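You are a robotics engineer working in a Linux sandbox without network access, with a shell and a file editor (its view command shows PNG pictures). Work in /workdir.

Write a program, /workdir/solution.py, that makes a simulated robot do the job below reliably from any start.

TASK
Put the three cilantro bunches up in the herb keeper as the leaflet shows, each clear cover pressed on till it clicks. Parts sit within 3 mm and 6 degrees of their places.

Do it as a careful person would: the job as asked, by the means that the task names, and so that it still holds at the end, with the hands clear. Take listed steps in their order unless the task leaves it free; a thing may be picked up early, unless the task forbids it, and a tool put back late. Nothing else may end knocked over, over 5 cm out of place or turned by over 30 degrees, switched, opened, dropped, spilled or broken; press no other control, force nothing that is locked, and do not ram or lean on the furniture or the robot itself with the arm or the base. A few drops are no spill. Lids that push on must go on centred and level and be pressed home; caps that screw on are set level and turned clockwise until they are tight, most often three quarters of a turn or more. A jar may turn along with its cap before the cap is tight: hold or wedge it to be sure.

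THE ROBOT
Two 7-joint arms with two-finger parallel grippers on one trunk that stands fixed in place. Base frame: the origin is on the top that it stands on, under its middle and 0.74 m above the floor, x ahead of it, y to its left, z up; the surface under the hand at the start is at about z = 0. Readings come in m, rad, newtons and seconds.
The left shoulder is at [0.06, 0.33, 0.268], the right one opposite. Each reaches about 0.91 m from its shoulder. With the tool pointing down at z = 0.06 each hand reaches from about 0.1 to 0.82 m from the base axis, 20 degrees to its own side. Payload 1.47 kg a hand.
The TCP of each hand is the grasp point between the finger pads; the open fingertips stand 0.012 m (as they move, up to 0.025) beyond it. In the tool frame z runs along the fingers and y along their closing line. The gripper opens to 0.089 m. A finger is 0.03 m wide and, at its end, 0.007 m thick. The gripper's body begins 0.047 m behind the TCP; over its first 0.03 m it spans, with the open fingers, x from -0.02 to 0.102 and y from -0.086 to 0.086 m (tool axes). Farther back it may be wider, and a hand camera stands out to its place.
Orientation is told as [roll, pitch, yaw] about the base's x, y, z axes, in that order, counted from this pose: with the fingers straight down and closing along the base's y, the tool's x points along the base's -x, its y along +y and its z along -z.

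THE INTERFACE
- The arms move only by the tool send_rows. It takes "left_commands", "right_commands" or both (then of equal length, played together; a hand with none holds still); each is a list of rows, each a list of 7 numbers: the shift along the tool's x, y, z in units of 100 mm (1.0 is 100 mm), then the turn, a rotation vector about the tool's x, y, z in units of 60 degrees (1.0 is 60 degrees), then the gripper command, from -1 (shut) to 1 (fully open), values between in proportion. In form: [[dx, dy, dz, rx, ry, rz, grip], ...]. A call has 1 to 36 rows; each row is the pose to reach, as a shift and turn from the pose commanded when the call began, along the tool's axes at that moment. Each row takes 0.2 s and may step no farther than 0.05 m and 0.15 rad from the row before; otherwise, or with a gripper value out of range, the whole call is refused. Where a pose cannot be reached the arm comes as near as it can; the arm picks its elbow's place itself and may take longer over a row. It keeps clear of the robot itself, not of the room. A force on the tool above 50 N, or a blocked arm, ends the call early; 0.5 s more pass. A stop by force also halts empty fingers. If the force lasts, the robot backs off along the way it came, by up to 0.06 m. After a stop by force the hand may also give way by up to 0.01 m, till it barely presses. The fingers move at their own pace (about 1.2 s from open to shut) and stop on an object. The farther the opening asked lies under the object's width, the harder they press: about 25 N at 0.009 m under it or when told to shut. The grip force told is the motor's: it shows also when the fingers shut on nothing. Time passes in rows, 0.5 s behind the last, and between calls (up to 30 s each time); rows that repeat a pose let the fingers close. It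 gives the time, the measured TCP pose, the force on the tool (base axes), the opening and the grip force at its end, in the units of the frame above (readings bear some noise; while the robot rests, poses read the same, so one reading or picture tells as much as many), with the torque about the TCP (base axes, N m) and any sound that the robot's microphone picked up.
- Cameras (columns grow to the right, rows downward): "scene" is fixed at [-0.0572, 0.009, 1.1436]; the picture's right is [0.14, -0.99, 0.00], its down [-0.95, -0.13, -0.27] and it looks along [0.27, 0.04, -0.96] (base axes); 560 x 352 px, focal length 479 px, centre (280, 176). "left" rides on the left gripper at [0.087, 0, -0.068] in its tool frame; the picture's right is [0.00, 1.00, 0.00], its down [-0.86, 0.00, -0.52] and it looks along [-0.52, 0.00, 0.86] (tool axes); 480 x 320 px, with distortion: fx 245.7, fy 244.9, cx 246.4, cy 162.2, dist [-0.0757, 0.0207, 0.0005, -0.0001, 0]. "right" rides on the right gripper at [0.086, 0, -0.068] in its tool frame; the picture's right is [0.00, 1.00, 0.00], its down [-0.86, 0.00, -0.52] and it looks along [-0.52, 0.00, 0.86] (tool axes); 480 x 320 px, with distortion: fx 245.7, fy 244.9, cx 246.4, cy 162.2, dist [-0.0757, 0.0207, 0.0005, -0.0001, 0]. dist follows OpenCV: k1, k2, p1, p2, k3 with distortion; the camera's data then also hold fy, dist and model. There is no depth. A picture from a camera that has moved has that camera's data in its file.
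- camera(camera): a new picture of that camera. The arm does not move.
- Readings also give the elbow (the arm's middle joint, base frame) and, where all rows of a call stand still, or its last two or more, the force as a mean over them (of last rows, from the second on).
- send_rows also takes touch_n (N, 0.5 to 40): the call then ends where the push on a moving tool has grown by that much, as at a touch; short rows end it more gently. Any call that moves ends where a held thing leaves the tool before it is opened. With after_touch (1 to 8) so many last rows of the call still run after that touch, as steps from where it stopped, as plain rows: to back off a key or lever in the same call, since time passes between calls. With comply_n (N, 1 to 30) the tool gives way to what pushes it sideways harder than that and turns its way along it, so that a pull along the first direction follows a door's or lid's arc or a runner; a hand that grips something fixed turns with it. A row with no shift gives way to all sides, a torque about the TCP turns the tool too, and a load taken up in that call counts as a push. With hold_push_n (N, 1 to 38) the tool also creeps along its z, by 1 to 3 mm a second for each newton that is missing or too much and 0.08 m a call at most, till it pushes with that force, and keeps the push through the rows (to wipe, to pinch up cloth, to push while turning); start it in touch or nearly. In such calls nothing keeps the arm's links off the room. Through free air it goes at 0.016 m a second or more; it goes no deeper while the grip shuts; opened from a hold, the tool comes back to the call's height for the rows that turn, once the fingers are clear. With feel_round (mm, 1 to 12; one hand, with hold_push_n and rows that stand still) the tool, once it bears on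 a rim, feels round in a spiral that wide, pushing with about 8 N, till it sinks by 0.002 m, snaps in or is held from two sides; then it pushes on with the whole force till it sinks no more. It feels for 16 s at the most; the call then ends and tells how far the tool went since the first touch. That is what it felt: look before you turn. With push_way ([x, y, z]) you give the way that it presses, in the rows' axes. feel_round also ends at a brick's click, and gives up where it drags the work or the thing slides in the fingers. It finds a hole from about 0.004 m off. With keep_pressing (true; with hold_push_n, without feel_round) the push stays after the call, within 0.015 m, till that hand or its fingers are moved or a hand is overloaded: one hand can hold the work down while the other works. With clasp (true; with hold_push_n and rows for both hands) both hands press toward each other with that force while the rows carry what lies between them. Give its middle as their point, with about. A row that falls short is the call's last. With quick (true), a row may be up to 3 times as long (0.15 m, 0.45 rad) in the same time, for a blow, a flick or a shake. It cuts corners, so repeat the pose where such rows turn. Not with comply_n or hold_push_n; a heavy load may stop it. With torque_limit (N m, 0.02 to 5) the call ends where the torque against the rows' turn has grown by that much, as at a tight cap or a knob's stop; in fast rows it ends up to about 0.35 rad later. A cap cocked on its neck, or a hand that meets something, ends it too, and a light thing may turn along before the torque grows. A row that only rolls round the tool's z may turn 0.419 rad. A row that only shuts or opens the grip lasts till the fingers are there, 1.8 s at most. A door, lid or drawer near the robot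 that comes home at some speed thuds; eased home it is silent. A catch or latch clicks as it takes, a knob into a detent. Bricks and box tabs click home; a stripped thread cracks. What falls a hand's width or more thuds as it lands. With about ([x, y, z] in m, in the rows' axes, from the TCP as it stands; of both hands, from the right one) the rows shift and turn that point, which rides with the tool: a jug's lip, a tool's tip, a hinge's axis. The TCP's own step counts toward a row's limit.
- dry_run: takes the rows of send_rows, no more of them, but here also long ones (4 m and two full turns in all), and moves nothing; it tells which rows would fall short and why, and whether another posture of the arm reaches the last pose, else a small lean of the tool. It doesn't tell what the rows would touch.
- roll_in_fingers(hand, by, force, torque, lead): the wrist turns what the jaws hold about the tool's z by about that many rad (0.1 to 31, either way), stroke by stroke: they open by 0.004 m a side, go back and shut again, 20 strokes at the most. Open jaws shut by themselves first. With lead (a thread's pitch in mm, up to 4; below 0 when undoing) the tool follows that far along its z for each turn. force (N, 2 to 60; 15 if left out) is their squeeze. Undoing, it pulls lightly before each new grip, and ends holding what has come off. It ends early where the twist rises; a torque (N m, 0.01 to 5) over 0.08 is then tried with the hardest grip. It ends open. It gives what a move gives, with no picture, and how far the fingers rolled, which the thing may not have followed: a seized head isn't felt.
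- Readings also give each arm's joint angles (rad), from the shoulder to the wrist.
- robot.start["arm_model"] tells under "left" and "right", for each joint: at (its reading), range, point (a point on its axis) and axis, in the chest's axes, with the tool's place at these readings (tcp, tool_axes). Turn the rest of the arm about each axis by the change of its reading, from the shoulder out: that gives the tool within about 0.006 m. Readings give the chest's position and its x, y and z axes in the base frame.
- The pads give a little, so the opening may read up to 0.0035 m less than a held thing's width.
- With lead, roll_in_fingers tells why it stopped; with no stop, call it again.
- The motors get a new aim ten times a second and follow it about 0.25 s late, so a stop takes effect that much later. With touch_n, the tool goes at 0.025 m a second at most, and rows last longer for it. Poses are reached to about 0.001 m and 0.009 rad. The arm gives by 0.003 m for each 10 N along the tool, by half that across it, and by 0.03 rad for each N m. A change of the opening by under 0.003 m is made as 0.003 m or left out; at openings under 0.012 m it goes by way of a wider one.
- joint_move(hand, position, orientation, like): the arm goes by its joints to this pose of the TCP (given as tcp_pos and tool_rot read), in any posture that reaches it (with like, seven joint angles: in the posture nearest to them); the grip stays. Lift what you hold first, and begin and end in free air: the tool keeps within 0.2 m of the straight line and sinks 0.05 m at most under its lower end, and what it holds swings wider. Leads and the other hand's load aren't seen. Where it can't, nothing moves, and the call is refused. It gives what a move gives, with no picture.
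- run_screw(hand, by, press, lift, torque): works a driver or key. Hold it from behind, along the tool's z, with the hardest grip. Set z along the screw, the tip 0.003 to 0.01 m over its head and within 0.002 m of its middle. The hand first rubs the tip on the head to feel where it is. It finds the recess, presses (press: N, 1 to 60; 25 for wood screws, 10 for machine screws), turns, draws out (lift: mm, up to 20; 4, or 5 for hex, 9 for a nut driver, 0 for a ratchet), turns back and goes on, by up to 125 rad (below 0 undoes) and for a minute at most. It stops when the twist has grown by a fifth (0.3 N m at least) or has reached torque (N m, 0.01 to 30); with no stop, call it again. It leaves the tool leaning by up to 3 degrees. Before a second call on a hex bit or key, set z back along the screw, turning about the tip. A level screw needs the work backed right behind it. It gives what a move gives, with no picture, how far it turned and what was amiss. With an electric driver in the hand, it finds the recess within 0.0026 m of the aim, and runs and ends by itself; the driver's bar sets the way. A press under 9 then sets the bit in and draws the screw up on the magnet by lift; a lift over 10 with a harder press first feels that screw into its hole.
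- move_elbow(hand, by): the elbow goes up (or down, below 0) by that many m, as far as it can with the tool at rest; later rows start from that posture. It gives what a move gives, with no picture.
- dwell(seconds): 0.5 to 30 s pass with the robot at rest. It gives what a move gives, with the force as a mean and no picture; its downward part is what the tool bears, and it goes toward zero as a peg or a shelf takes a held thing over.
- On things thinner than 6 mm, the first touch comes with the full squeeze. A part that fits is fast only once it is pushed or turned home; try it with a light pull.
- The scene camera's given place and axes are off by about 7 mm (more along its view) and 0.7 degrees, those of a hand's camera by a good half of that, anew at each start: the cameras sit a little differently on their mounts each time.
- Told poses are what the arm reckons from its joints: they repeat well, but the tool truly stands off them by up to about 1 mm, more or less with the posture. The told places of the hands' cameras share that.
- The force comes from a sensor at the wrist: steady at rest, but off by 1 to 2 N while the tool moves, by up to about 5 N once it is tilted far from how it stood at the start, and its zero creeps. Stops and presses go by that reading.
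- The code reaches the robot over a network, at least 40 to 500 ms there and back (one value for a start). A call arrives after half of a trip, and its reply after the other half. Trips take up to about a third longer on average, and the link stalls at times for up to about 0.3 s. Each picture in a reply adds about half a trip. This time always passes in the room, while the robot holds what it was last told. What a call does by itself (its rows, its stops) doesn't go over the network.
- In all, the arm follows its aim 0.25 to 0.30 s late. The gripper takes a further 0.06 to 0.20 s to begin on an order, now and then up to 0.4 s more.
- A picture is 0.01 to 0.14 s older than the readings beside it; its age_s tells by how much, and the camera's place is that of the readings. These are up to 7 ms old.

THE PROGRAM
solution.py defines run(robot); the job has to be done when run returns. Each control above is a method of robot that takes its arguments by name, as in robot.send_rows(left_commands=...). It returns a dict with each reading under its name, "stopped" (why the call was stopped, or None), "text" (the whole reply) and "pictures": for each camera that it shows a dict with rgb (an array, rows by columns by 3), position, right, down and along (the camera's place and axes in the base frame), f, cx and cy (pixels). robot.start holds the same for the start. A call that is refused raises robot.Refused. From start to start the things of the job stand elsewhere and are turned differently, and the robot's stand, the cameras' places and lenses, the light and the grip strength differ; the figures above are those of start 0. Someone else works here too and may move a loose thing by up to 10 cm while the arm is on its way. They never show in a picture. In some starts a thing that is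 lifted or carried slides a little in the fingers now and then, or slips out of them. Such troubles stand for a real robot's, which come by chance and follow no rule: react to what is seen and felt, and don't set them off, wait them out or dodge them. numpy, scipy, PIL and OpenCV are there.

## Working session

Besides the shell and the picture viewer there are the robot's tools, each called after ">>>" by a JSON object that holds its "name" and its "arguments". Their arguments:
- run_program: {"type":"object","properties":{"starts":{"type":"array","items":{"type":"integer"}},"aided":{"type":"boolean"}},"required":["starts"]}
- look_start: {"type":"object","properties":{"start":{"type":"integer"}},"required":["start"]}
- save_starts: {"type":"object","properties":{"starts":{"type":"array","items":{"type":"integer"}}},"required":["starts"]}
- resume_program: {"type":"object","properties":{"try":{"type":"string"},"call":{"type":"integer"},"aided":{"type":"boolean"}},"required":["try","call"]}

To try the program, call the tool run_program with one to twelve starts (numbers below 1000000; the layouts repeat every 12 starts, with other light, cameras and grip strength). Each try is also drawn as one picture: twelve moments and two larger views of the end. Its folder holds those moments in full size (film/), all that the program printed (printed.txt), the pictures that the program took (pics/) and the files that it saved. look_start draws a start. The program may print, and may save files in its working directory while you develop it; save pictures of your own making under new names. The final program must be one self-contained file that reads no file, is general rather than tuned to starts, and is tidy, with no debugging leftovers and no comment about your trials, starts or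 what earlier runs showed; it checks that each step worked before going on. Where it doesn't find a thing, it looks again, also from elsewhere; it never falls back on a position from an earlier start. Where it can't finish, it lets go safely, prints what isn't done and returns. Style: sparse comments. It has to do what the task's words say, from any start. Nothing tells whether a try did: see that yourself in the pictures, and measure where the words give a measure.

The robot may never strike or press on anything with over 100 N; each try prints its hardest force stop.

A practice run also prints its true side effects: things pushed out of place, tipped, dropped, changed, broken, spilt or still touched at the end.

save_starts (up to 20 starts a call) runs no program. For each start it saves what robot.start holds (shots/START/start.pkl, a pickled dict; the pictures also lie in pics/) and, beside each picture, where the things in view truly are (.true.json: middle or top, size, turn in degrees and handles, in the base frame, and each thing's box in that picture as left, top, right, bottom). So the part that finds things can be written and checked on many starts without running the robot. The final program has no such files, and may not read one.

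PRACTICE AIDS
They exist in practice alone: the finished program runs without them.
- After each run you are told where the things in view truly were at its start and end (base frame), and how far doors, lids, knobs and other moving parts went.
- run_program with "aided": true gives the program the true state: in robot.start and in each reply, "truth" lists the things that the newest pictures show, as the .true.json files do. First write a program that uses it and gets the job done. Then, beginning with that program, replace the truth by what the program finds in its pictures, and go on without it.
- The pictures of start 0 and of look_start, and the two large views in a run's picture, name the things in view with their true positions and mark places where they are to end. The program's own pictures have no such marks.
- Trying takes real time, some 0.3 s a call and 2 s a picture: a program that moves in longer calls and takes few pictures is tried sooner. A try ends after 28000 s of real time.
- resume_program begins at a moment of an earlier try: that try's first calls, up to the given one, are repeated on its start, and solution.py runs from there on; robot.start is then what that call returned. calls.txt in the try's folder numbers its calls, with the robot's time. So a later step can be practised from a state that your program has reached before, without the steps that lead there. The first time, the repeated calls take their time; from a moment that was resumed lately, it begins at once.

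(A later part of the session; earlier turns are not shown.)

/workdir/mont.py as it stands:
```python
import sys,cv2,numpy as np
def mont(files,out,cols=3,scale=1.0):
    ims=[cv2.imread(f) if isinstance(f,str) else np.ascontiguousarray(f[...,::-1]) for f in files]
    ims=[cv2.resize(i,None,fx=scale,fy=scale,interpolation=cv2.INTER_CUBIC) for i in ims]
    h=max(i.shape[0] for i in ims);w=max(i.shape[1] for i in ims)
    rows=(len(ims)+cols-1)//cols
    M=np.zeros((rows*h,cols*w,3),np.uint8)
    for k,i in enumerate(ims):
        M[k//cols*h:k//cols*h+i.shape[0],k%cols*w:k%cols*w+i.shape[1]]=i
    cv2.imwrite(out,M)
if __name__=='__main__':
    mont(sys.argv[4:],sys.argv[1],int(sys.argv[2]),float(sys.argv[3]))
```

```bash
cd /workdir; sed -n 1,290p src/i_job.py
```

```text
# ---------------------------------------------------------------- the job

class Job:
    def __init__(self, robot):
        self.robot = robot
        self.left, self.right = self.arms = [Arm(robot, side) for side in SIDES]
        self.scene = Scene(np.array(robot.start["pictures"]["scene"]["position"]))
        self.round, self.doubted, self.unfound = 0, None, 0
        self.tries = dict.fromkeys(KINDS, 0)

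    def other(self, arm):
        return self.right if arm is self.left else self.left

    def obstacles(self, arm, without=None):
        return self.scene.solids(without) + [self.other(arm).body()]

    # ------------------------------------------------------------ moving through the air

    def find_way(self, arm, postures, far):
        """A free way above the loose parts to one of the postures: straight, with a small detour or, if far, any.

        If it can be, a load is kept over the near part of the table, where it stays within reach should it drop."""
        obstacles, balls = self.obstacles(arm), arm.balls(fine=True)
        searches = [(), (0.25, 0.4, 0.6), (0.4, 0.9, 1.3)][:2 + far]
        for spreads, close in [(s, True) for s in searches if arm.grip] + [(s, False) for s in searches]:
            for q in postures[:4]:
                ends = [tool_points(*pose, balls) for pose in ((arm.p, arm.R), tool_pose(arm.side, q))]
                floor = min(CLUTTER_TOP, (np.array(ends)[..., 2] - balls[:, 3]).min()) - 0.024
                front = max(0.56, np.max(ends, (0, 1))[0] + 0.04)
                fences = [self.scene.wall(0.03)] + close * [Box((front + 1, 0, 0), np.eye(3), (1, 2, 2))]
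                space = Space(arm.side, obstacles + [table(floor)], balls, fences)
                way = space.route(arm.q, q, spreads)
                if way:
                    log("way", spreads, close, len(way))
                    return space, way
        return None, []

    def travel(self, arm, postures, far=True):
        """Takes the arm to one of these postures, and plans anew if it gets off the way; returns whether it did."""
        for _ in range(3):
            space, way = self.find_way(arm, postures, far)
            if not way:
                break
            if all(space.passable(arm.q, q, 0.012) and arm.joint_line(q) for q in way):
                log("travel", arm.side, len(way), "miss", np.abs(arm.q - way[-1]).max(), "t", arm.reply["time_s"])
                return True
            log("off the way", arm.side, len(way))
        if len(postures):
            log("no way", arm.side, len(postures))
        return False

    def travel_to_any(self, arm, poses, margin=0.025, also=(), far=False, fuss=0.3):
        postures = np.vstack([all_postures(arm.side, p, R, 30) for p, R in poses])
        gap = Space(arm.side, self.obstacles(arm) + [table(CLUTTER_TOP - 0.03), *also], arm.balls()).gap(postures)
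        cost = norm(postures - arm.q) + 3 * tightness(gap, 0.06) + fuss * awkwardness(postures)
        order = np.argsort(cost)
        return self.travel(arm, postures[order[gap[order] > margin]][::5], far)

    def park(self, arm):
        place = np.array([0.27, 0.34 * arm.outward, 0.42])
        if norm(arm.p - place) > 0.03:
            poses = [(place, R @ DOWN) for R in rot_z(np.radians(np.arange(0, 360, 30)))]
            self.travel_to_any(arm, poses, 0.035, far=True, fuss=0.8)
        if arm.asked < FULL_OPENING - 0.003 and not arm.grip:
            arm.set_opening(FULL_OPENING)

    def point_camera(self, arm, eye, target, downs=range(0, 360, 30), needed=False):
        """Aims the camera so that the target shows clear of the fingers; downs are headings for the picture's foot."""
        for far in (False, True)[:1 + needed]:
            for lift in (0.0, 0.05, 0.1):
                poses = [arm.lens.tool_pose(eye + lift * Z, target, down) for down in heading(np.radians(downs))]
                if self.travel_to_any(arm, poses, far=far):
                    return True
        return False

    # ------------------------------------------------------------ looking

    def view(self, arm, focus):
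        """A view from the arm's camera, without what the arms hide of things that are as far off as the focus."""
        view, other = View(arm.picture(), arm.lens).hide_fingers(arm.opening), self.other(arm)
        hand = hand_balls(other.opening, True)
        hand = np.c_[tool_points(other.p, other.R, hand), hand[:, 3] + 0.001]
        view.hide_balls(np.vstack([arm.links()[LINK_FRAME < 5], other.links(), hand]), norm(focus - view.eye) + 0.03)
        return view

    def find_base(self, arm):
        """Looks down on the table's middle, then on other spots, till the keeper base shows; returns that picture."""
        for spot in np.array([(0.35, 0, 0), (0.3, 0.15 * arm.outward, 0), (0.3, -0.15 * arm.outward, 0), (0.5, 0, 0)]):
            if self.point_camera(arm, spot + [-0.08, 0, 0.52], spot, (-20, 0, 20, 160, 180, 200), needed=True):
                picture = arm.picture()
                view = View(picture, arm.lens)
                pose, match = find_keeper(view, spot, (0.16, 0.24), np.radians(np.arange(-90, 90, 4)))
                log("keeper", pose, match)
                if match > 0.72:
                    self.scene.keeper = Keeper(pose)
                    arm.lens.white = self.scene.keeper.white([view])
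                    return picture
        raise Trouble("the keeper base was not found")

    def first_look(self):
        """Finds the base, the leaflet and the table's sides from high above."""
        for arm in self.arms:
            arm.move(np.r_[arm.p[:2], max(arm.p[2], 0.38)])
        views = []
        for arm in self.arms[::-1]:
            self.park(self.other(arm))
            views.append(View(self.find_base(arm), arm.lens).hide_fingers(arm.opening))
            spot = np.array([0.42, 0.36 * arm.outward, 0])
            if self.point_camera(arm, np.array([0.3, 0.28 * arm.outward, 0.52]), spot, needed=True):
                views.append(self.view(arm, spot))
        self.scene.measure_room(views, 0.02)

    def calibrate(self, arm):
        """Fits the arm's camera to the empty base, seen from all round; returns those views."""
        keeper = self.scene.keeper
        self.park(self.other(arm))
        for shift in np.array([(0, 0, 0), (-0.03, 0, 0.02), (0.02, 0, -0.01)]):
            pictures = []
            for x, y, z, down in ((-0.09, 0, 0.22, 0), (0, 0.09, 0.23, -90), (0, -0.09, 0.23, 90), (0.04, 0, 0.32, 0)):
                eye, downs = keeper.centre + shift + [x, y * arm.outward, z], down * arm.outward + np.arange(-30, 31, 15)
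                if self.point_camera(arm, eye, keeper.centre + BASE_TOP * Z, downs, needed=len(pictures) < 2):
                    pictures.append(arm.picture())
            if len(pictures) > 1:
                keeper.pose = find_keeper(View(pictures[0], arm.lens), keeper.pose, (0.12, 0.12),
                                          keeper.pose[2] + np.radians(np.arange(-20, 21, 2)))[0]
                if calibrate(keeper, arm.lens, pictures):
                    return [View(picture, arm.lens).hide_fingers(arm.opening) for picture in pictures]
        raise Trouble("the keeper base was not seen clearly")

    def arms_for(self, point):
        """Both arms, the one that is better placed for a point first."""
        return self.arms if point[1] > self.scene.keeper.pose[1] + 0.02 else self.arms[::-1]

    def look_around(self, spot, height=0.28):
        """Views of a spot on the table from three sides, other ones each time."""
        spot = np.clip(spot, (0.1, self.scene.edges[1], 0), (0.75, self.scene.edges[0], 0.1))
        arm, other = self.arms_for(spot)
        self.park(other)
        self.round += 1
        views = []
        for way in heading(np.radians(np.array([0, 120, 240]) + 50 * self.round)):
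            eye = spot * [1, 1, 0] + 0.11 * way + height * Z
            eye[1] = np.clip(eye[1], self.scene.edges[1] + 0.1, self.scene.edges[0] - 0.06)
            if self.point_camera(arm, eye, spot):
                views.append(self.view(arm, spot))
        return views

    def survey(self, arm):
        y = self.scene.edges[arm is self.right] - 0.2 * arm.outward
        x = self.scene.keeper.pose[0]
        return [view for dx in (-0.1, 0.1) for view in self.look_around(np.array([x + dx, y, 0.02]), 0.32)]

    def get_to_know(self):
        self.first_look()
        views = [view for arm in self.arms for view in self.calibrate(arm) + self.survey(arm)]
        self.scene.lost_at = self.scene.keeper.centre
        self.scene.measure_room(views, 0.004)
        self.scene.measure_boards(views)
        self.scene.update(views)

    def search(self, near):
        """Looks over the table, from near outward, for the parts that went missing since the last search."""
        left, right = self.scene.edges
        spots = grid([0.14, 0.36, 0.58, 0.74], np.linspace(right + 0.13, left - 0.13, 4), [0.02])
        for spot in [near * [1, 1, 0] + 0.02 * Z, *spots[np.argsort(norm(spots - near))]]:
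            if self.scene.missing(*KINDS) > self.unfound:
                self.scene.update(self.look_around(spot))
        self.unfound = self.scene.missing(*KINDS)

    def look_closely(self, kind):
        """Makes sure of the parts that may have moved, and of those of a kind that were seen poorly or from afar."""
        for _ in range(3):
            vague = [part for part in self.scene.loose if not part.views or part.kind is kind and (
                part.met < kind.least_met or sum(norm(view.eye - part.centre) < 0.36 for view in part.views) < 2)]
            if not vague:
                return
            together = [part.centre for part in vague if norm(part.centre - vague[0].centre) < 0.2]
            self.scene.update(self.look_around(np.mean(together, 0)))
            self.search(self.scene.lost_at)

    def review_keeper(self):
        scene = self.scene
        views = self.look_around(scene.keeper.centre + 0.07 * Z, 0.3)
        if len(views) < 2:
            return
        empty = scene.open_slots(CUP)
        if scene.keeper.refit(views, empty)[1] < 0.25:
            pose = find_keeper(views[0], scene.keeper.pose, (0.12, 0.12), np.radians(np.arange(-40, 41, 3)))[0]
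            keeper, met = Keeper(pose).refit(views, empty, (8, 6, 4, 3, 2, 1.5), 0.01)
            scene.keeper = keeper if met > 0.35 else scene.keeper
        scene.update(views)
        for slot, kinds in enumerate(scene.slots):
            following = KINDS[len(kinds):3][:1]
            if scene.missing(*following) > 0 and scene.is_seated(*following, slot, views):
                kinds.extend(following)
            elif kinds and not scene.is_seated(kinds[-1], slot, views):
                self.press_home(self.right if slot else self.left, slot)
        log("slots", [len(kinds) for kinds in scene.slots])

    # ------------------------------------------------------------ taking a part

    def slot_put(self, arm, grip, slot, without=None):
        kind = grip.held.kind
        goal = self.scene.goal(kind, slot)
        goal.centre[2] += grip.drop(self.scene.top(slot))
        lead = self.scene.top(slot) + 0.045 - goal.at(kind.low)[2]
        return Put(arm, self.obstacles(arm, without), goal, grip, lead)

    def plan_to_slot(self, arm, part, slot, without, limit=6.0):
        self.park(self.other(arm))
        return plan_transfer(arm, part, self.obstacles(arm, without),
                             lambda grip: self.slot_put(arm, grip, slot, without), limit)

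    def choose(self, kind):
        """The arm, loose part and slot that are easiest to bring together, with the plan for it."""
        usual = self.left if kind in (CUP, HOLDER) else self.right
        for arm in (usual, self.other(usual)):
            for slot in self.scene.open_slots(kind)[::-arm.outward]:
                best = None
                for part in self.scene.loose_parts(kind):
                    plan = self.plan_to_slot(arm, part, slot, part, best[3][0] - 0.3 if best else 6.0)
                    best = (arm, part, slot, plan) if plan else best
                if best:
                    return best
        return None

    def take(self, arm, part, grip, pick):
        kind = part.kind
        log("take", arm.side, kind.name, part.centre, part.axis, "grip", grip.held.centre, grip.held.axis, "costs",
            grip.cost, pick.cost, "R", pick.R[:, 2], pick.R[:, 0])
        if arm.opening < pick.opening:
            arm.set_opening(pick.opening)
        if not self.travel(arm, pick.postures):
            raise Trouble(f"there is no way to the {kind.name}", part.centre)
        arm.set_opening(pick.opening)
        view = self.view(arm, part.centre)
        seen = confirm(part, [view], spread=(.003, .003, .003, .05, .05))
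        if seen and seen.matches(part, 0.006, 0.15):
            seen = fit_part(part, [view] + part.views[:4], (3,))
        elif self.doubted is not None and norm(self.doubted - part.centre) < 0.004:
            seen = part
        else:
            self.doubted = part.centre
            raise Trouble(f"the {kind.name} is not where it was", part.centre)
        report_part("before", seen)
        p, R = grip.nearest_pose(seen, pick.R)
        arm.move(p - 0.04 * R[:, 2], R, step=0.005, touch_n=4) or arm.creep(p)
        log("at part", (arm.p - p) * 1000, arm.force)
        if norm(arm.p - p) > 0.004 or not arm.shut_on(grip):
            arm.snags.append((p, R))
            arm.move(pick.start, pick.R, step=0.015)
            raise Trouble(f"the {kind.name} could not be gripped", part.centre)
        self.scene.remove(part)
        if arm.move(p + pick.end - pick.p, R, step=0.012):
            raise Trouble(f"the {kind.name} could not be lifted", part.centre)
        log("lifted", arm.opening, arm.squeeze, arm.force)

    # ------------------------------------------------------------ laying a part down

    def resting_places(self, arm, part):
        return self.scene.resting_places(part, np.array([0.38, self.scene.keeper.pose[1] + 0.2 * arm.outward, 0]))

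    def lay_down(self, arm, places):
        """Leaves the held part at the first of these places that can be reached."""
        for place in places:
            put = Put(arm, self.obstacles(arm), place, arm.grip, 0.11).best()
            if put and self.travel(arm, put.postures):
                log("lay down", place.centre, place.axis)
                arm.move(put.p + 0.03 * Z, put.R, step=0.005, touch_n=4) or arm.creep(put.p - 0.012 * Z)
                arm.let_go(put)
                self.scene.loose.append(place)
                return
        self.park(arm)
        start = arm.p
        arm.creep(start * [1, 1, 0])
        arm.grip = None
        arm.set_opening(FULL_OPENING)
        arm.move(start)
        raise Trouble("a part was set down just anywhere", start)

    def shift(self, part, places, suits=lambda arm, place: True):
        """Moves a loose part to the first of the places(arm) that suits; returns whether there was a way to."""
        for arm in self.arms_for(part.centre):
            self.park(self.other(arm))
            obstacles = self.obstacles(arm, part)
            for place in places(arm):
                plan = plan_transfer(arm, part, obstacles, lambda grip: Put(arm, obstacles, place, grip, 0.11))
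                if plan and suits(arm, place):
                    self.take(arm, part, *plan[1:3])
                    self.lay_down(arm, [place, *self.resting_places(arm, part)])
```

```bash
cd /workdir; sed -n 290,520p src/i_job.py
```

```text
                    self.lay_down(arm, [place, *self.resting_places(arm, part)])
                    return True
        return False

    def make_reachable(self, kind):
        """Moves a part that can't be put up from where it lies, or else one that hems it in, to an open place."""
        parts, slot = self.scene.loose_parts(kind), self.scene.open_slots(kind)[0]
        around = [other for other in self.scene.loose if other not in parts
                  and any(clearance(other.rods(), part.skin(), 0.0) < 0.05 for part in parts)]
        for part in parts + around:
            if self.shift(part, lambda arm: self.resting_places(arm, part),
                          lambda arm, place: part in around or self.plan_to_slot(arm, place, slot, part)):
                return
        self.tries[kind] += 3
        raise Trouble(f"no {kind.name} can be reached", parts[0].centre)

    def secure_cover(self):
        """Stands up the cover that would roll off the table most easily when the herb board is jogged."""
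        self.look_closely(COVER)
        cover = min(self.scene.loose_parts(COVER), key=self.scene.roll_to_edge, default=None)
        log("runs", [self.scene.roll_to_edge(part) for part in self.scene.loose_parts(COVER)])
        if cover and self.scene.roll_to_edge(cover) < 0.055:
            self.shift(cover, lambda arm: sorted(self.resting_places(arm, cover),
                                                 key=lambda place: (place.can_roll(), round(abs(place.axis[1])))))

    # ------------------------------------------------------------ putting a part up

    def post_watcher(self, arm, put):
        """Brings the other arm's camera to where it sees the held part from the side; False if it can't."""
        watcher, held = self.other(arm), arm.grip.part(arm.p, arm.R)
        end = held.at(held.kind.low)
        down = follow(arm.side, arm.q, put.p, put.R)
        postures = [q for q in (down, follow(arm.side, down, put.end, put.R)) if np.isfinite(q).all()]
        ways = directions([50, 65], 14)
        hand, links = hand_balls(arm.opening), arm.links()
        blocking = [Balls(tool_points(arm.p, arm.R, hand), hand[:, 3]), Balls(links[:, :3], links[:, 3])]
        beside = [part for part in self.scene.put_up() if norm((part.centre - end)[:2]) > 0.04]
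        blocking += self.scene.fixtures() + [rod for part in beside for rod in part.rods()]
        greens = [rod for part in beside if part.kind is BUNCH for rod in part.rods()]
        marks = [end, end - 0.075 * Z] if held.kind is COVER else [end + 0.01 * Z]
        rays = ways[:, None] * np.linspace(0.03, 0.28, 18)[:, None]
        sight = clearance(blocking, np.hstack([mark + rays for mark in marks]), 0.0)
        behind = clearance(greens, marks[-1] - rays, 0.0)
        across = np.abs(unit(ways * [1, 1, 0]) @ arm.R[:, 1])
        cost = 1 - across + tightness(sight, 0.025) + 0.3 * tightness(np.maximum(behind, 0), 0.02) + 0.3 * ways[:, 2]
        cost += 0.15 * norm(end + 0.25 * ways - watcher.p)
        target = end - min(0.05, (end[2] - BASE_TOP) / 2) * Z
        for i in np.argsort(cost)[:24]:
            for distance in (0.23, 0.29):
                poses = [watcher.lens.tool_pose(end + distance * ways[i], target, down)
                         for down in heading(ROLLS[::3]) @ frame_about(ways[i]).T]
                if sight[i] > 0 and self.travel_to_any(watcher, poses, also=[arm.body(q) for q in postures]):
                    log("watcher", ways[i], distance, "across", across[i], "sight", sight[i], "behind", behind[i])
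                    return True
        log("no watcher")
        return False

    def insert(self, arm, slot, put, views):
        """Lowers the held part into its slot; returns whether it got there."""
        scene, kind = self.scene, arm.grip.held.kind
        keeper, met = scene.keeper.refit(views, scene.open_slots(CUP))
        if met < 0.1 and len(views) > 1:
            raise Trouble("the keeper base is not where it was")
        goal = scene.goal(kind, slot, Keeper((keeper.pose + scene.keeper.pose) / 2) if met > 0.3 else None)
        goal.centre[2] += arm.grip.drop(scene.top(slot))
        p, R = arm.grip.nearest_pose(goal, put.R)
        rim = p + (scene.top(slot) - goal.at(kind.low)[2]) * Z
        aside = np.zeros(3)
        if kind is COVER:
            bunch = leaning_bunch(scene.goal(BUNCH, slot), views)
            report_part("leaning", bunch)
            aside = (bunch.at(BUNCH.high - 0.012) - goal.centre) * [1, 1, 0]
        if arm.move(rim + aside + 0.008 * Z, R, step=0.005, touch_n=4):
            return False
        if kind is COVER and (arm.creep(rim + aside - 0.02 * Z) > 0.004 or arm.creep(rim - 0.055 * Z) > 0.004):
            log("on leaves", (arm.p - rim) * 1000)
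            return False
        short = arm.creep(p - (0.0 if kind is BUNCH else 0.002) * Z)
        log("down", (arm.p - p) * 1000, arm.force)
        for reach in {CUP: (4,), HOLDER: (4,), BUNCH: (), COVER: (5, 9)}[kind]:
            if short > 0.007:
                arm.push_down(8, rows=3, feel_round=reach)
                short = arm.creep(np.r_[arm.p[:2], p[2] - 0.002]) if arm.p[2] > p[2] else 0
                log("down again", (arm.p - p) * 1000, arm.force)
        return short < (0.012 if kind is BUNCH else 0.007)

    def measure_grip(self, arm, lookers):
        """Finds how the part sits in the fingers; returns the views, and whether it sits about as was thought."""
        guess = arm.grip.part(arm.p, arm.R)
        views = [self.view(looker, guess.centre) for looker in lookers]
        seen = held_part(guess, views) or guess
        arm.grip = Grip(Part(seen.kind, (seen.centre - arm.p) @ arm.R, seen.axis @ arm.R), arm.grip.width)
        log("hold", (seen.centre - guess.centre) * 1000, np.degrees(angle_between(seen.axis, guess.axis)))
        report_part("held", seen)
        return views, seen.matches(guess, 0.006, 0.1)

    def put_up(self, arm, slot, put):
        scene, kind, watcher = self.scene, arm.grip.held.kind, self.other(arm)
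        for attempt in range(4):
            self.park(watcher)
            if attempt or not self.travel(arm, put.postures):
                put = self.slot_put(arm, arm.grip, slot).best()
                if not put or not self.travel(arm, put.postures):
                    raise Trouble(f"there is no way to the keeper with the {kind.name}")
            log("put", slot, put.cost, put.R[:, 2], put.R[:, 0])
            lookers = [arm, watcher] if self.post_watcher(arm, put) else [arm]
            views, as_planned = self.measure_grip(arm, lookers)
            if as_planned:
                if self.insert(arm, slot, put, views):
                    break
                arm.snags.append((put.p, put.R))
                arm.move(np.r_[arm.p[:2], put.start[2]], step=0.01)
        else:
            raise Trouble(f"the {kind.name} does not go into its place")
        if kind is COVER and (arm.push_down(13) or arm.push_down(20)):
            scene.clicked.add(slot)
        scene.slots[slot].append(kind)
        arm.let_go(put)
        arm.snags.clear()
        goal = scene.goal(kind, slot)
        if kind is COVER:
            seated = slot in scene.clicked
        else:
            seated = scene.is_seated(kind, slot, [self.view(looker, goal.centre) for looker in lookers])
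        if not seated and not self.press_home(arm, slot):
            raise Trouble(f"the {kind.name} is not in its place", goal.centre)

    def press_home(self, arm, slot):
        """Presses a slot's top part home with the fingertips; if it isn't felt to be there, strikes it off the slot."""
        kind, seated = self.scene.slots[slot][-1], False
        if kind in RIM_OPENING:
            self.park(self.other(arm))
            top = self.scene.goal(kind, slot).at(kind.high) + finger_tip(RIM_OPENING[kind]) * Z
            above = top + (0.06 if kind is COVER else 0.08) * Z
            if not self.travel_to_any(arm, [(above, R @ DOWN) for R in rot_z(ROLLS[::3])], far=True):
                raise Trouble(f"there is no way to the top of the {kind.name}")
            arm.set_opening(RIM_OPENING[kind])
            arm.move(top + 0.025 * Z, step=0.005, touch_n=4) or arm.creep(top - 0.007 * Z)
            log("top", kind.name, (arm.p - top) * 1000)
            seated = slot in self.scene.clicked and abs(arm.p[2] - top[2]) < 0.003
            if not seated and -0.004 < arm.p[2] - top[2] < 0.015:
                if any(arm.push_down(force) for force in ((13, 22, 34) if kind is COVER else (10,))):
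                    self.scene.clicked.add(slot)
                seated = arm.p[2] - top[2] < (0.006 if kind is COVER else 0.002)
                log("pressed", (arm.p - top) * 1000)
            arm.move(above, step=0.015)
        if not seated:
            self.scene.slots[slot].pop()
            self.scene.clicked.discard(slot)
        return seated

    # ------------------------------------------------------------ the whole

    def bring(self, kind):
        self.look_closely(kind)
        if not self.scene.loose_parts(kind):
            self.tries[kind] += 3
            self.unfound = 0
            raise Trouble(f"no {kind.name} is in sight", self.scene.lost_at)
        choice = self.choose(kind)
        if not choice:
            return self.make_reachable(kind)
        arm, part, slot, (_, grip, pick, put) = choice
        self.take(arm, part, grip, pick)
        self.put_up(arm, slot, put)

    def empty_hands(self):
        for arm in self.arms:
            arm.read(self.robot.dwell(seconds=0.5))
            if arm.grip:
                self.park(self.other(arm))
                self.lay_down(arm, self.resting_places(arm, arm.grip.held))

    def recover(self, trouble):
        """Empties the hands and finds out anew where things are."""
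        self.empty_hands()
        near = self.scene.keeper.centre if trouble.near is None else trouble.near
        at_keeper = self.scene.keeper.box().distance(near * [1, 1, 0]) < 0.01
        if not at_keeper:
            self.scene.update(self.look_around(near))
        if at_keeper or self.scene.missing(*KINDS) > self.unfound:
            self.review_keeper()
        self.search(near)

    def attempt(self, step, *arguments):
        """Runs a step, and after trouble gets back to a known state."""
        for _ in range(5):
            try:
                return step(*arguments)
            except Trouble as trouble:
                log("TROUBLE", trouble, trouble.near)
                step, arguments = self.recover, [trouble]
        raise arguments[0]

    def put_all_up(self):
        while kind := next((kind for kind in KINDS if self.scene.open_slots(kind) and self.tries[kind] < 12), None):
            if kind is BUNCH and not self.tries[kind]:
                self.attempt(self.secure_cover)
            self.tries[kind] += 1
            self.attempt(self.bring, kind)

    def work(self):
        self.get_to_know()
        self.attempt(self.search, self.scene.keeper.centre)
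        self.put_all_up()
        self.attempt(self.review_keeper)
        self.put_all_up()

    def finish(self):
        """Leaves the hands empty and clear; returns what is not done."""
        try:
            self.empty_hands()
            for arm in self.arms:
                self.park(arm)
        except Trouble as trouble:
            print("The hands could not be cleared:", trouble)
        slots = self.scene.slots
        return ([f"place {slot + 1} has no {KINDS[len(kinds)].name}" for slot, kinds in enumerate(slots) if COVER not in kinds]
                + [f"cover {slot + 1} did not click" for slot, kinds in enumerate(slots)
                   if COVER in kinds and slot not in self.scene.clicked])


def run(robot):
    job = Job(robot)
    try:
        job.work()
    except Trouble as trouble:
        print("Stopped:", trouble)
    undone = job.finish()
    print("Not done: " + "; ".join(undone) if undone else "Done: all three covers clicked.")
```

```bash
cd /workdir; cat dev_tail.py dev.py sim.py st.sh mk.sh
```

```text
# dev
import pickle,traceback,time
LOGF=open('log.txt','w');SAVED=[];TRUTH=[None];T0=time.process_time()
NAMES={'cup':'keeper cup','stem holder':'stem holder','bunch':'cilantro bunch','cover':'clear cover'}
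NT=[0];MAXTROUBLE=6;MAXTIME=2300
class Abort(Exception): pass
def log(*a):
    def f(x):
        if isinstance(x,np.ndarray): return np.round(x,4 if np.abs(x).max(initial=0)<1.0001 else 1).tolist()
        if isinstance(x,(float,np.floating)): return round(float(x),4)
        if isinstance(x,str) and 'tcp_pos' in x: return '|'.join(l for l in x.split('\n') if not l.startswith(('left_','right_','chest','time_s')) and 'joints allow' not in l)
        return x
    print(*map(f,a),file=LOGF,flush=True)
    if a[0]=='TROUBLE':
        NT[0]+=1
        if NT[0]>MAXTROUBLE: raise Abort('troubles')
def report_part(tag,p):
    T=TRUTH[0]
    if not T: return
    m=p.at((p.kind.low+p.kind.high)/2);T=[t for t in T if t['name']==NAMES[p.kind.name]]
    if T:
        t=min(T,key=lambda t:norm(m-t['centre']));log('   TRUE',tag,p.kind.name,t['centre'],'tilt',t['tilt'],'est-true',np.round((m-t['centre'])*1000,1).tolist(),round(np.degrees(angle_between(p.axis,Z)),1))
def report(scene):
    log('loose',' '.join('%s(%d,%d,%d|%d|%.2f)'%(p.kind.name[:2],*np.round(p.centre*1000),round(np.degrees(angle_between(p.axis,Z))),p.met) for p in scene.loose),'cpu',round(time.process_time()-T0))
SNAPS=[]
def snap():
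    j=JOB[0];c=j.scene
    SNAPS.append(dict(q={a.side:a.q for a in j.arms},keeper=c.keeper.pose,eye=c.scene_eye,edges=c.edges,easel=c.easel.pose,boards=[(b.centre,b.R,b.half) for b in c.boards+c.rails],
        loose=[(p.kind.name,p.centre,p.axis) for p in c.loose],slots=[[k.name for k in s] for s in c.slots]));log('  snap',len(SNAPS)-1)
_choose=Job.choose
def _c(s,kind): snap();return _choose(s,kind)
Job.choose=_c
class Spy:
    def __init__(s,r): s.r=r;s.n=0;s.hard='';s.old={}
    def __getattr__(s,k):
        f=getattr(s.r,k)
        if k in('start','Refused'): return f
        def g(**a):
            r=f(**a);s.n+=1;CALLS[0]+=1
            if r.get('time_s',0)>MAXTIME: raise Abort('time')
            if r.get('truth'):
                TRUTH[0]=r['truth']['things'] if isinstance(r['truth'],dict) else r['truth']
                for t in TRUTH[0]:
                    c=np.array(t['centre']);old=s.old.get(t['name'],[])
                    if old and min(norm(c-o) for o in old)>.0015 and c[2]<.045 and k!='camera': log('  MOVED call',s.n,k,t['name'],c,t['tilt'])
                for t in TRUTH[0]: s.old.setdefault(t['name'],[]).append(np.array(t['centre'])) if not any(norm(np.array(t['centre'])-o)<.0015 for o in s.old.get(t['name'],[])) else 0
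            if k=='camera':
                A=[x for x in JOB[0].arms if x.side==a['camera']]
                SAVED.append(dict(call=s.n,cam=a['camera'],pic=r['pictures'][a['camera']],truth=TRUTH[0],opening=A[0].opening if A else None,q={x.side:x.q for x in JOB[0].arms},openings={x.side:x.opening for x in JOB[0].arms}));log('  pic',len(SAVED)-1,'call',s.n)
            for l in r.get('text','').split('\n'):
                if l.startswith('heard') or (l.startswith('hardest') and l!=s.hard): log('  NOTE call',s.n,l)
                if l.startswith('hardest'): s.hard=l
            if r.get('stopped') and 'as was asked' not in r['stopped']: log('  STOP call',s.n,k,r['stopped'],r['left_joint angles'],r['right_joint angles'])
            return r
        return g
JOB=[None];_init=Job.__init__;_run=run
def _i(s,robot): _init(s,robot);JOB[0]=s
Job.__init__=_i
import threading,os,faulthandler
def _dog():
    t=time.time();last=(0,t)
    while time.time()-t<3000 and time.time()-last[1]<420:
        time.sleep(5)
        if CALLS[0]!=last[0]: last=(CALLS[0],time.time())
    log('WATCHDOG');faulthandler.dump_traceback(LOGF);os._exit(3)
CALLS=[0];threading.Thread(target=_dog,daemon=True).start()
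JS=[];_js=Arm.joint_step
def _j(s,q):
    q0=s.q.copy();t0=s.reply['time_s'];c0=time.process_time()
    try: _js(s,q)
    finally: JS.append((s.side,q0,q,s.q.copy(),s.reply['time_s'],c0,time.process_time()))
    if np.abs(s.q-q).max()>.25: log('  STRAY',q0,q,s.q)
Arm.joint_step=_j
def run(robot):
    try: _run(Spy(robot))
    except Exception: log(traceback.format_exc());print('EXC',traceback.format_exc().splitlines()[-1])
    finally:
        import resource;j=JOB[0];log('end cpu',time.process_time()-T0,'MB',resource.getrusage(0).ru_maxrss//1024,'t',max(a.reply['time_s'] for a in j.arms))
        pickle.dump(dict(js=JS,shots=SAVED,snaps=SNAPS,lens={a.side:dict(a.lens.__dict__) for a in j.arms},start=robot.start['pictures'],keeper=j.scene.keeper and j.scene.keeper.pose),open('shots.pkl','wb'))
import sys,time,pickle,glob,json
for f in sorted(glob.glob('src/*.py')): exec(compile(open(f).read(),f,'exec'))
np.set_printoptions(precision=4,suppress=True,linewidth=170)
from mont import mont
VERB=[True]
def log(*a):
    if VERB[0]: print(*[np.round(x,4).tolist() if isinstance(x,np.ndarray) else round(float(x),4) if isinstance(x,(float,np.floating)) else x for x in a])
report=report_part=lambda *a:None
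def things(r):
    T=r['truth'];return T['things'] if isinstance(T,dict) else T
def load(s,run='007'):
    S=pickle.load(open(f'runs/{run}_start{s}/shots.pkl','rb'));st=pickle.load(open(f'shots/{s}/start.pkl','rb'))
    L={c:Arm(type('R',(),{'start':st}),c).lens for c in SIDES};sc=st['pictures']['scene'];L['scene']=Lens(sc)
    pose,q=find_keeper(View(sc,L['scene']),[.35,0],[.15,.2],np.radians([-3,0,3]));pose,q=find_keeper(View(S[0]['pic'],L['right']),pose,[.04,.04],pose[2]+np.radians([-4,-2,0,2,4]));K=Keeper(pose)
    for c in ('right','left'): calibrate(K,L[c],[x['pic'] for x in S if x['cam']==c and x['tag']=='cal'])
    for x in S:
        x['view']=View(x['pic'],L[x['cam']])
        if x['cam']!='scene': x['view'].hide_fingers(.0888)
    return S,K,L
def draw(v,pts,centre=None,half=60,K=4,img=None):
    im=np.clip((v.rgb if img is None else img)*1.3,0,255).astype(np.uint8)[...,::-1]
    if centre is None: o=np.zeros(2);im=cv2.resize(im,None,fx=K,fy=K,interpolation=cv2.INTER_CUBIC)
    else:
        o=np.round(v.project(centre))-half;im=cv2.resize(cv2.getRectSubPix(np.ascontiguousarray(im),(2*half+1,2*half+1),tuple(map(float,o+half))),None,fx=K,fy=K,interpolation=cv2.INTER_CUBIC)
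    for u in (v.project(pts)-o+.5)*K-.5 if len(pts) else []:
        cv2.circle(im,tuple(np.round(np.clip(u,-1e4,1e4)).astype(int).tolist()),1,(255,0,255),-1)
    return im
KN={k.name:k for k in KINDS}
def fake_arm(side,q,opening=.06):
    a=Arm.__new__(Arm);a.side=side;a.outward=1 if side=='left' else -1;a.q=np.array(q);a.p,a.R=tool_pose(side,a.q);a.opening=opening;a.grip=None;a.snags=[];a.asked=opening;a.reply={'time_s':0};st=pickle.load(open('shots/0/start.pkl','rb'));a.lens=Arm(type('R',(),{'start':st}),side).lens;return a
def restore(s):
    j=Job.__new__(Job);j.left,j.right=j.arms=[fake_arm(c,s['q'][c]) for c in SIDES]
    sc=j.scene=Scene.__new__(Scene);sc.keeper=Keeper(s['keeper']);sc.scene_eye=np.array(s['eye']);sc.edges=s['edges']
    e=sc.easel=Easel.__new__(Easel);e.pose=np.array(s['easel']);e.margin=.004
    B=[Box(*b) for b in s['boards']];sc.boards,sc.rails=B[:2],B[2:];sc.clicked=set();sc.loose=[Part(KN[n],np.array(c),np.array(a)) for n,c,a in s['loose']]
    sc.slots=[[KN[n] for n in k] for k in s['slots']];sc.standing={}
    j.round,j.doubted,j.unfound=0,None,0;j.tries=dict.fromkeys(KINDS,0);sc.lost_at=sc.keeper.centre
    for a in j.arms:
        def jl(q,a=a): a.q=q;a.p,a.R=tool_pose(a.side,q);return True
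        def so(o,a=a): a.opening=a.asked=o
        a.joint_line=jl;a.set_opening=so
    return j
def load_run(run):
    D=pickle.load(open(f'runs/{run}/shots.pkl','rb'));L={}
    for c,d in D['lens'].items(): L[c]=Lens.__new__(Lens);L[c].__dict__.update(d)
    def view(i):
        x=D['shots'][i];return View(x['pic'],L[x['cam']]).hide_fingers(x['opening'])
    return D,L,view
exec(open('dev.py').read())
def slide(arm,p,R=None):
    R=arm.R if R is None else R
    for x in straight(arm.p,p):
        arm.q=follow(arm.side,arm.q,x,R);assert np.isfinite(arm.q).all()
    arm.p,arm.R=tool_pose(arm.side,arm.q)
def fake(j):
    def take(arm,part,grip,pick):
        arm.set_opening(pick.opening)
        if not j.travel(arm,pick.postures): raise Trouble('no way to pick')
        slide(arm,pick.p);arm.grip=grip;arm.set_opening(grip.width);j.scene.loose.remove(part);slide(arm,pick.end)
        print('  take',arm.side,part.kind.name,part.centre.round(2),'grip %.2f pick %.2f'%(grip.cost,pick.cost),grip.held.axis.round(2),end=' ')
    def put_up(arm,slot,put):
        j.park(j.other(arm))
        if not j.travel(arm,put.postures): raise Trouble('no way to put')
        w=j.post_watcher(arm,put);slide(arm,put.p);j.scene.slots[slot].append(arm.grip.held.kind);arm.grip=None;arm.set_opening(put.opening);slide(arm,put.end)
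        print('slot',slot,'put %.2f'%put.cost,put.R[:,2].round(2),'' if w else 'NO WATCHER',end=' ')
    def lay_down(arm,places):
        for place in places:
            put=Put(arm,j.obstacles(arm),place,arm.grip,.11).best()
            if put and j.travel(arm,put.postures):
                slide(arm,put.p);arm.grip=None;arm.set_opening(put.opening);slide(arm,put.end);j.scene.loose.append(place);print('LAY',place.centre.round(2),place.axis.round(1),end=' ');return
        raise Trouble('no place')
    j.take,j.put_up,j.lay_down,j.look_closely=take,put_up,lay_down,lambda k:None
    return j
def play(snap):
    j=fake(restore(snap));VERB[0]=False
    for kind in KINDS:
        if kind is BUNCH: t=time.time();print('  runs',[round(j.scene.roll_to_edge(p),3) for p in j.scene.loose_parts(COVER)]);j.secure_cover();print('%.0fs'%(time.time()-t))
        for _ in range(6):
            if not j.scene.open_slots(kind): break
            t=time.time()
            try: j.bring(kind)
            except Trouble as e: print('TROUBLE',e);return j
            print('%.0fs'%(time.time()-t),flush=True)
    return j
if __name__=='__main__':
    for run in sys.argv[1:]:
        print(run);play(load_run(run)[0]['snaps'][0])
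#!/bin/sh
# short status of a run
for d in runs/$1_start*; do echo "== $d"; grep -n "TROUBLE\|STOP\|hardest\|no watcher\|no way\|off the way\|STRAY\|WATCHDOG\|lay down\|^end\|^top\|^pressed\|down again\|on leaves\|Error\|^slots" $d/log.txt | cut -c1-${2:-130}; done
#!/bin/sh
cd /workdir; cat src/*.py dev_tail.py $1 > solution.py; python3 -m py_compile solution.py
```

```bash
cd /workdir; grep -n "TROUBLE\|MOVED\|STOP\|^take\|lay down\|NOTE" runs/032_start222/log.txt | cut -c1-220 | tail -40; sed -n 318,345p runs/032_start222/log.txt | cut -c1-200
```

```text
105:take left cup [0.3065, 0.2162, 0.0398] [0.0018, -0.0014, 1.0] grip [0.0, 0.0, 0.0211] [0.0, 0.0, -1.0] costs 0.0 0.1814 R [-0.0018, 0.0014, -1.0] [0.866, -0.5, -0.0023]
128:  MOVED call 78 send_rows keeper cup [0.35, -0.16, 0.043] 0
159:take right cup [0.1554, 0.215, 0.0268] [-0.9892, -0.1107, 0.0963] grip [-0.0159, 0.0, 0.0138] [0.9659, 0.0, -0.2588] costs 1.6494 1.4384 R [0.1324, 0.3472, -0.9284] [-0.9886, -0.0216, -0.149]
170:lay down [0.2, -0.173, 0.029] [0.0, 0.0, 1.0]
171:  MOVED call 112 send_rows keeper cup [0.2, -0.174, 0.029] 1
203:take left cup [0.1998, -0.1744, 0.0292] [0.0047, 0.0077, 1.0] grip [0.0, 0.0, 0.0211] [0.0, 0.0, -1.0] costs 0.0 0.5659 R [-0.0047, -0.0077, -1.0] [-0.9397, -0.342, 0.007]
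225:  MOVED call 151 send_rows keeper cup [0.35, -0.074, 0.043] 0
250:take left cup [0.233, 0.4216, 0.0269] [0.0135, 0.9947, 0.1017] grip [-0.0087, 0.0, 0.0132] [-0.9659, 0.0, 0.2588] costs 2.8509 1.1864 R [-0.1629, 0.3565, -0.92] [-0.0576, -0.9343, -0.3518]
261:lay down [0.28, 0.247, 0.038] [1.0, 0.0, 0.0]
262:  MOVED call 180 send_rows keeper cup [0.279, 0.247, 0.038] 91
263:  MOVED call 181 send_rows keeper cup [0.277, 0.251, 0.036] 86
279:take left cup [0.2767, 0.2513, 0.0358] [0.9975, 0.013, 0.0688] grip [0.0117, 0.0, 0.0212] [-0.7071, 0.0, -0.7071] costs 0.6318 1.1651 R [-0.6568, -0.0086, -0.754] [-0.754, -0.0099, 0.6568]
301:  MOVED call 208 send_rows keeper cup [0.35, 0.011, 0.043] 1
322:take left stem holder [0.3942, 0.3085, 0.0282] [-0.0063, -0.0041, 1.0] grip [0.0, 0.0, 0.019] [0.0, 0.0, -1.0] costs 0.0 0.2331 R [0.0063, 0.0041, -1.0] [-0.1736, 0.9848, 0.003]
330:  MOVED call 231 send_rows stem holder [0.401, 0.41, 0.018] 180
331:  NOTE call 231 heard: thud
332:  STOP call 231 send_rows stopped in row 11 (left hand): the held thing left the tool; the commanded pose is now the measured one [2.215, 0.656, -2.224, 2.564, 0.585, 1.087, 1.328] [0.12, -0.829, -0.079, 2.142, -0.05
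333:TROUBLE the stem holder slipped out of the fingers [0.3948, 0.3079, 0.1538]
346:take left stem holder [0.4155, 0.1049, 0.0284] [0.0024, 0.0046, 1.0] grip [-0.0034, 0.0, 0.0186] [0.2588, 0.0, -0.9659] costs 0.048 0.1507 R [-0.2456, 0.0841, -0.9657] [-0.907, 0.3316, 0.2595]
390:take left stem holder [0.3377, 0.1388, 0.0285] [0.0017, 0.0002, 1.0] grip [0.0, 0.0, 0.019] [0.0, 0.0, -1.0] costs 0.0 0.161 R [-0.0017, -0.0002, -1.0] [-0.866, -0.5, 0.0016]
422:TROUBLE no stem holder can be reached [0.4008, 0.4098, 0.0183]
437:TROUBLE no stem holder can be reached [0.4011, 0.4099, 0.0179]
452:TROUBLE no stem holder can be reached [0.4011, 0.4099, 0.0185]
531:take right cover [0.4773, -0.4623, 0.0376] [0.042, 0.9991, -0.0029] grip [0.0561, 0.0, 0.049] [-0.8192, 0.0, -0.5736] costs 0.845 0.236 R [-0.0242, -0.5755, -0.8175] [-0.0343, -0.8167, 0.576]
538:  MOVED call 357 send_rows clear cover [0.452, -0.284, 0.038] 90
540:  MOVED call 358 send_rows clear cover [0.421, -0.479, 0.037] 90
544:lay down [0.58, -0.373, 0.0035] [0.0, 0.0, 1.0]
585:take right bunch [0.2771, -0.4706, 0.0382] [0.9696, -0.0512, 0.2394] grip [-0.0091, 0.0, 0.0037] [-0.9063, 0.0, -0.4226] costs 0.003 0.5084 R [-0.1931, 0.0102, -0.9811] [-0.9798, 0.0517, 0.1934]
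620:TROUBLE there is no way to the keeper with the bunch None
623:lay down [0.19, -0.173, 0.021] [1.0, 0.0, 0.0]
624:  MOVED call 410 send_rows cilantro bunch [0.201, -0.172, 0.017] 83
625:  MOVED call 411 send_rows cilantro bunch [0.203, -0.173, 0.02] 90
682:take right bunch [0.2822, -0.3957, 0.0286] [0.9991, -0.0401, 0.0135] grip [-0.0091, 0.0, 0.0127] [-0.9063, 0.0, -0.4226] costs 0.651 0.7022 R [-0.41, 0.0164, -0.9119] [-0.9112, 0.0365, 0.4103]
747:take right bunch [0.2863, -0.321, 0.0298] [0.999, -0.0442, 0.0051] grip [-0.0097, 0.0, 0.0103] [-0.9659, 0.0, -0.2588] costs 0.2083 0.7141 R [-0.2536, 0.0112, -0.9672] [-0.9663, 0.0428, 0.2539]
798:take right cover [0.5789, -0.3741, 0.0036] [0.0154, -0.0059, 0.9999] grip [0.0, 0.0, 0.0943] [0.0, 0.0, -1.0] costs 0.5 0.1865 R [-0.0154, 0.0059, -0.9999] [0.9847, -0.1736, -0.0162]
823:  NOTE call 544 heard: snap
850:take right cover [0.421, -0.5315, 0.0371] [0.0091, 0.9999, -0.0124] grip [0.0561, 0.0, 0.049] [-0.8192, 0.0, -0.5736] costs 0.845 0.7295 R [-0.0053, -0.5837, -0.812] [-0.0074, -0.812, 0.5837]
876:  MOVED call 593 send_rows keeper cup [0.351, -0.158, 0.043] 0
879:  NOTE call 595 heard: snap
confirm stem holder [0.4155, 0.1049, 0.0284] [0.0024, 0.0046, 1.0] 3 met 0.8211 0.8064
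confirm stem holder [0.3377, 0.1388, 0.0285] [0.0017, 0.0002, 1.0] 3 met 0.8092 0.7797
loose bu(280,-471,28|90|0.67) co(415,-532,36|89|0.59) co(477,-462,37|89|0.62) bu(288,-397,29|92|0.70) co(469,-235,37|91|0.62) bu(276,-395,31|89|0.75) st(394,308,28|0|0.87) st(416,105,28|0|0.82) st(338
  snap 5
take left stem holder [0.3942, 0.3085, 0.0282] [-0.0063, -0.0041, 1.0] grip [0.0, 0.0, 0.019] [0.0, 0.0, -1.0] costs 0.0 0.2331 R [0.0063, 0.0041, -1.0] [-0.1736, 0.9848, 0.003]
way () False 1
travel left 1 miss 0.0738 t 450.6
  pic 61 call 226
confirm stem holder [0.3945, 0.3082, 0.0286] [-0.0008, 0.0015, 1.0] 1 met 0.8342 0.8056
   TRUE before stem holder [0.395, 0.308, 0.028] tilt 0 est-true [-0.7, 0.3, 0.4] 0.4
at part [0.3854, -0.3102, 0.5456] [0.0, 0.4, -0.8]
shut 0.0464 21.1 [-0.1, 0.1, -0.2]
  MOVED call 231 send_rows stem holder [0.401, 0.41, 0.018] 180
  NOTE call 231 heard: thud
  STOP call 231 send_rows stopped in row 11 (left hand): the held thing left the tool; the commanded pose is now the measured one [2.215, 0.656, -2.224, 2.564, 0.585, 1.087, 1.328] [0.12, -0.829, -0.0
TROUBLE the stem holder slipped out of the fingers [0.3948, 0.3079, 0.1538]
way () False 1
travel left 1 miss 0.0407 t 471.3
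  pic 62 call 235
way () False 1
travel left 1 miss 0.0221 t 473.6
  pic 63 call 237
way () False 1
travel left 1 miss 0.0754 t 475.9
  pic 64 call 239
identify stem holder [0.4008, 0.4098, 0.0183] [-0.0118, 0.014, -0.9998] 3 0.5346 met 0.6845 0.802 1.0
loose bu(280,-471,28|90|0.67) co(415,-532,36|89|0.59) co(477,-462,37|89|0.62) bu(288,-397,29|92|0.70) co(469,-235,37|91|0.62) bu(276,-395,31|89|0.75) st(416,105,28|0|0.82) st(338,139,28|0|0.81) st(401
  snap 6
```

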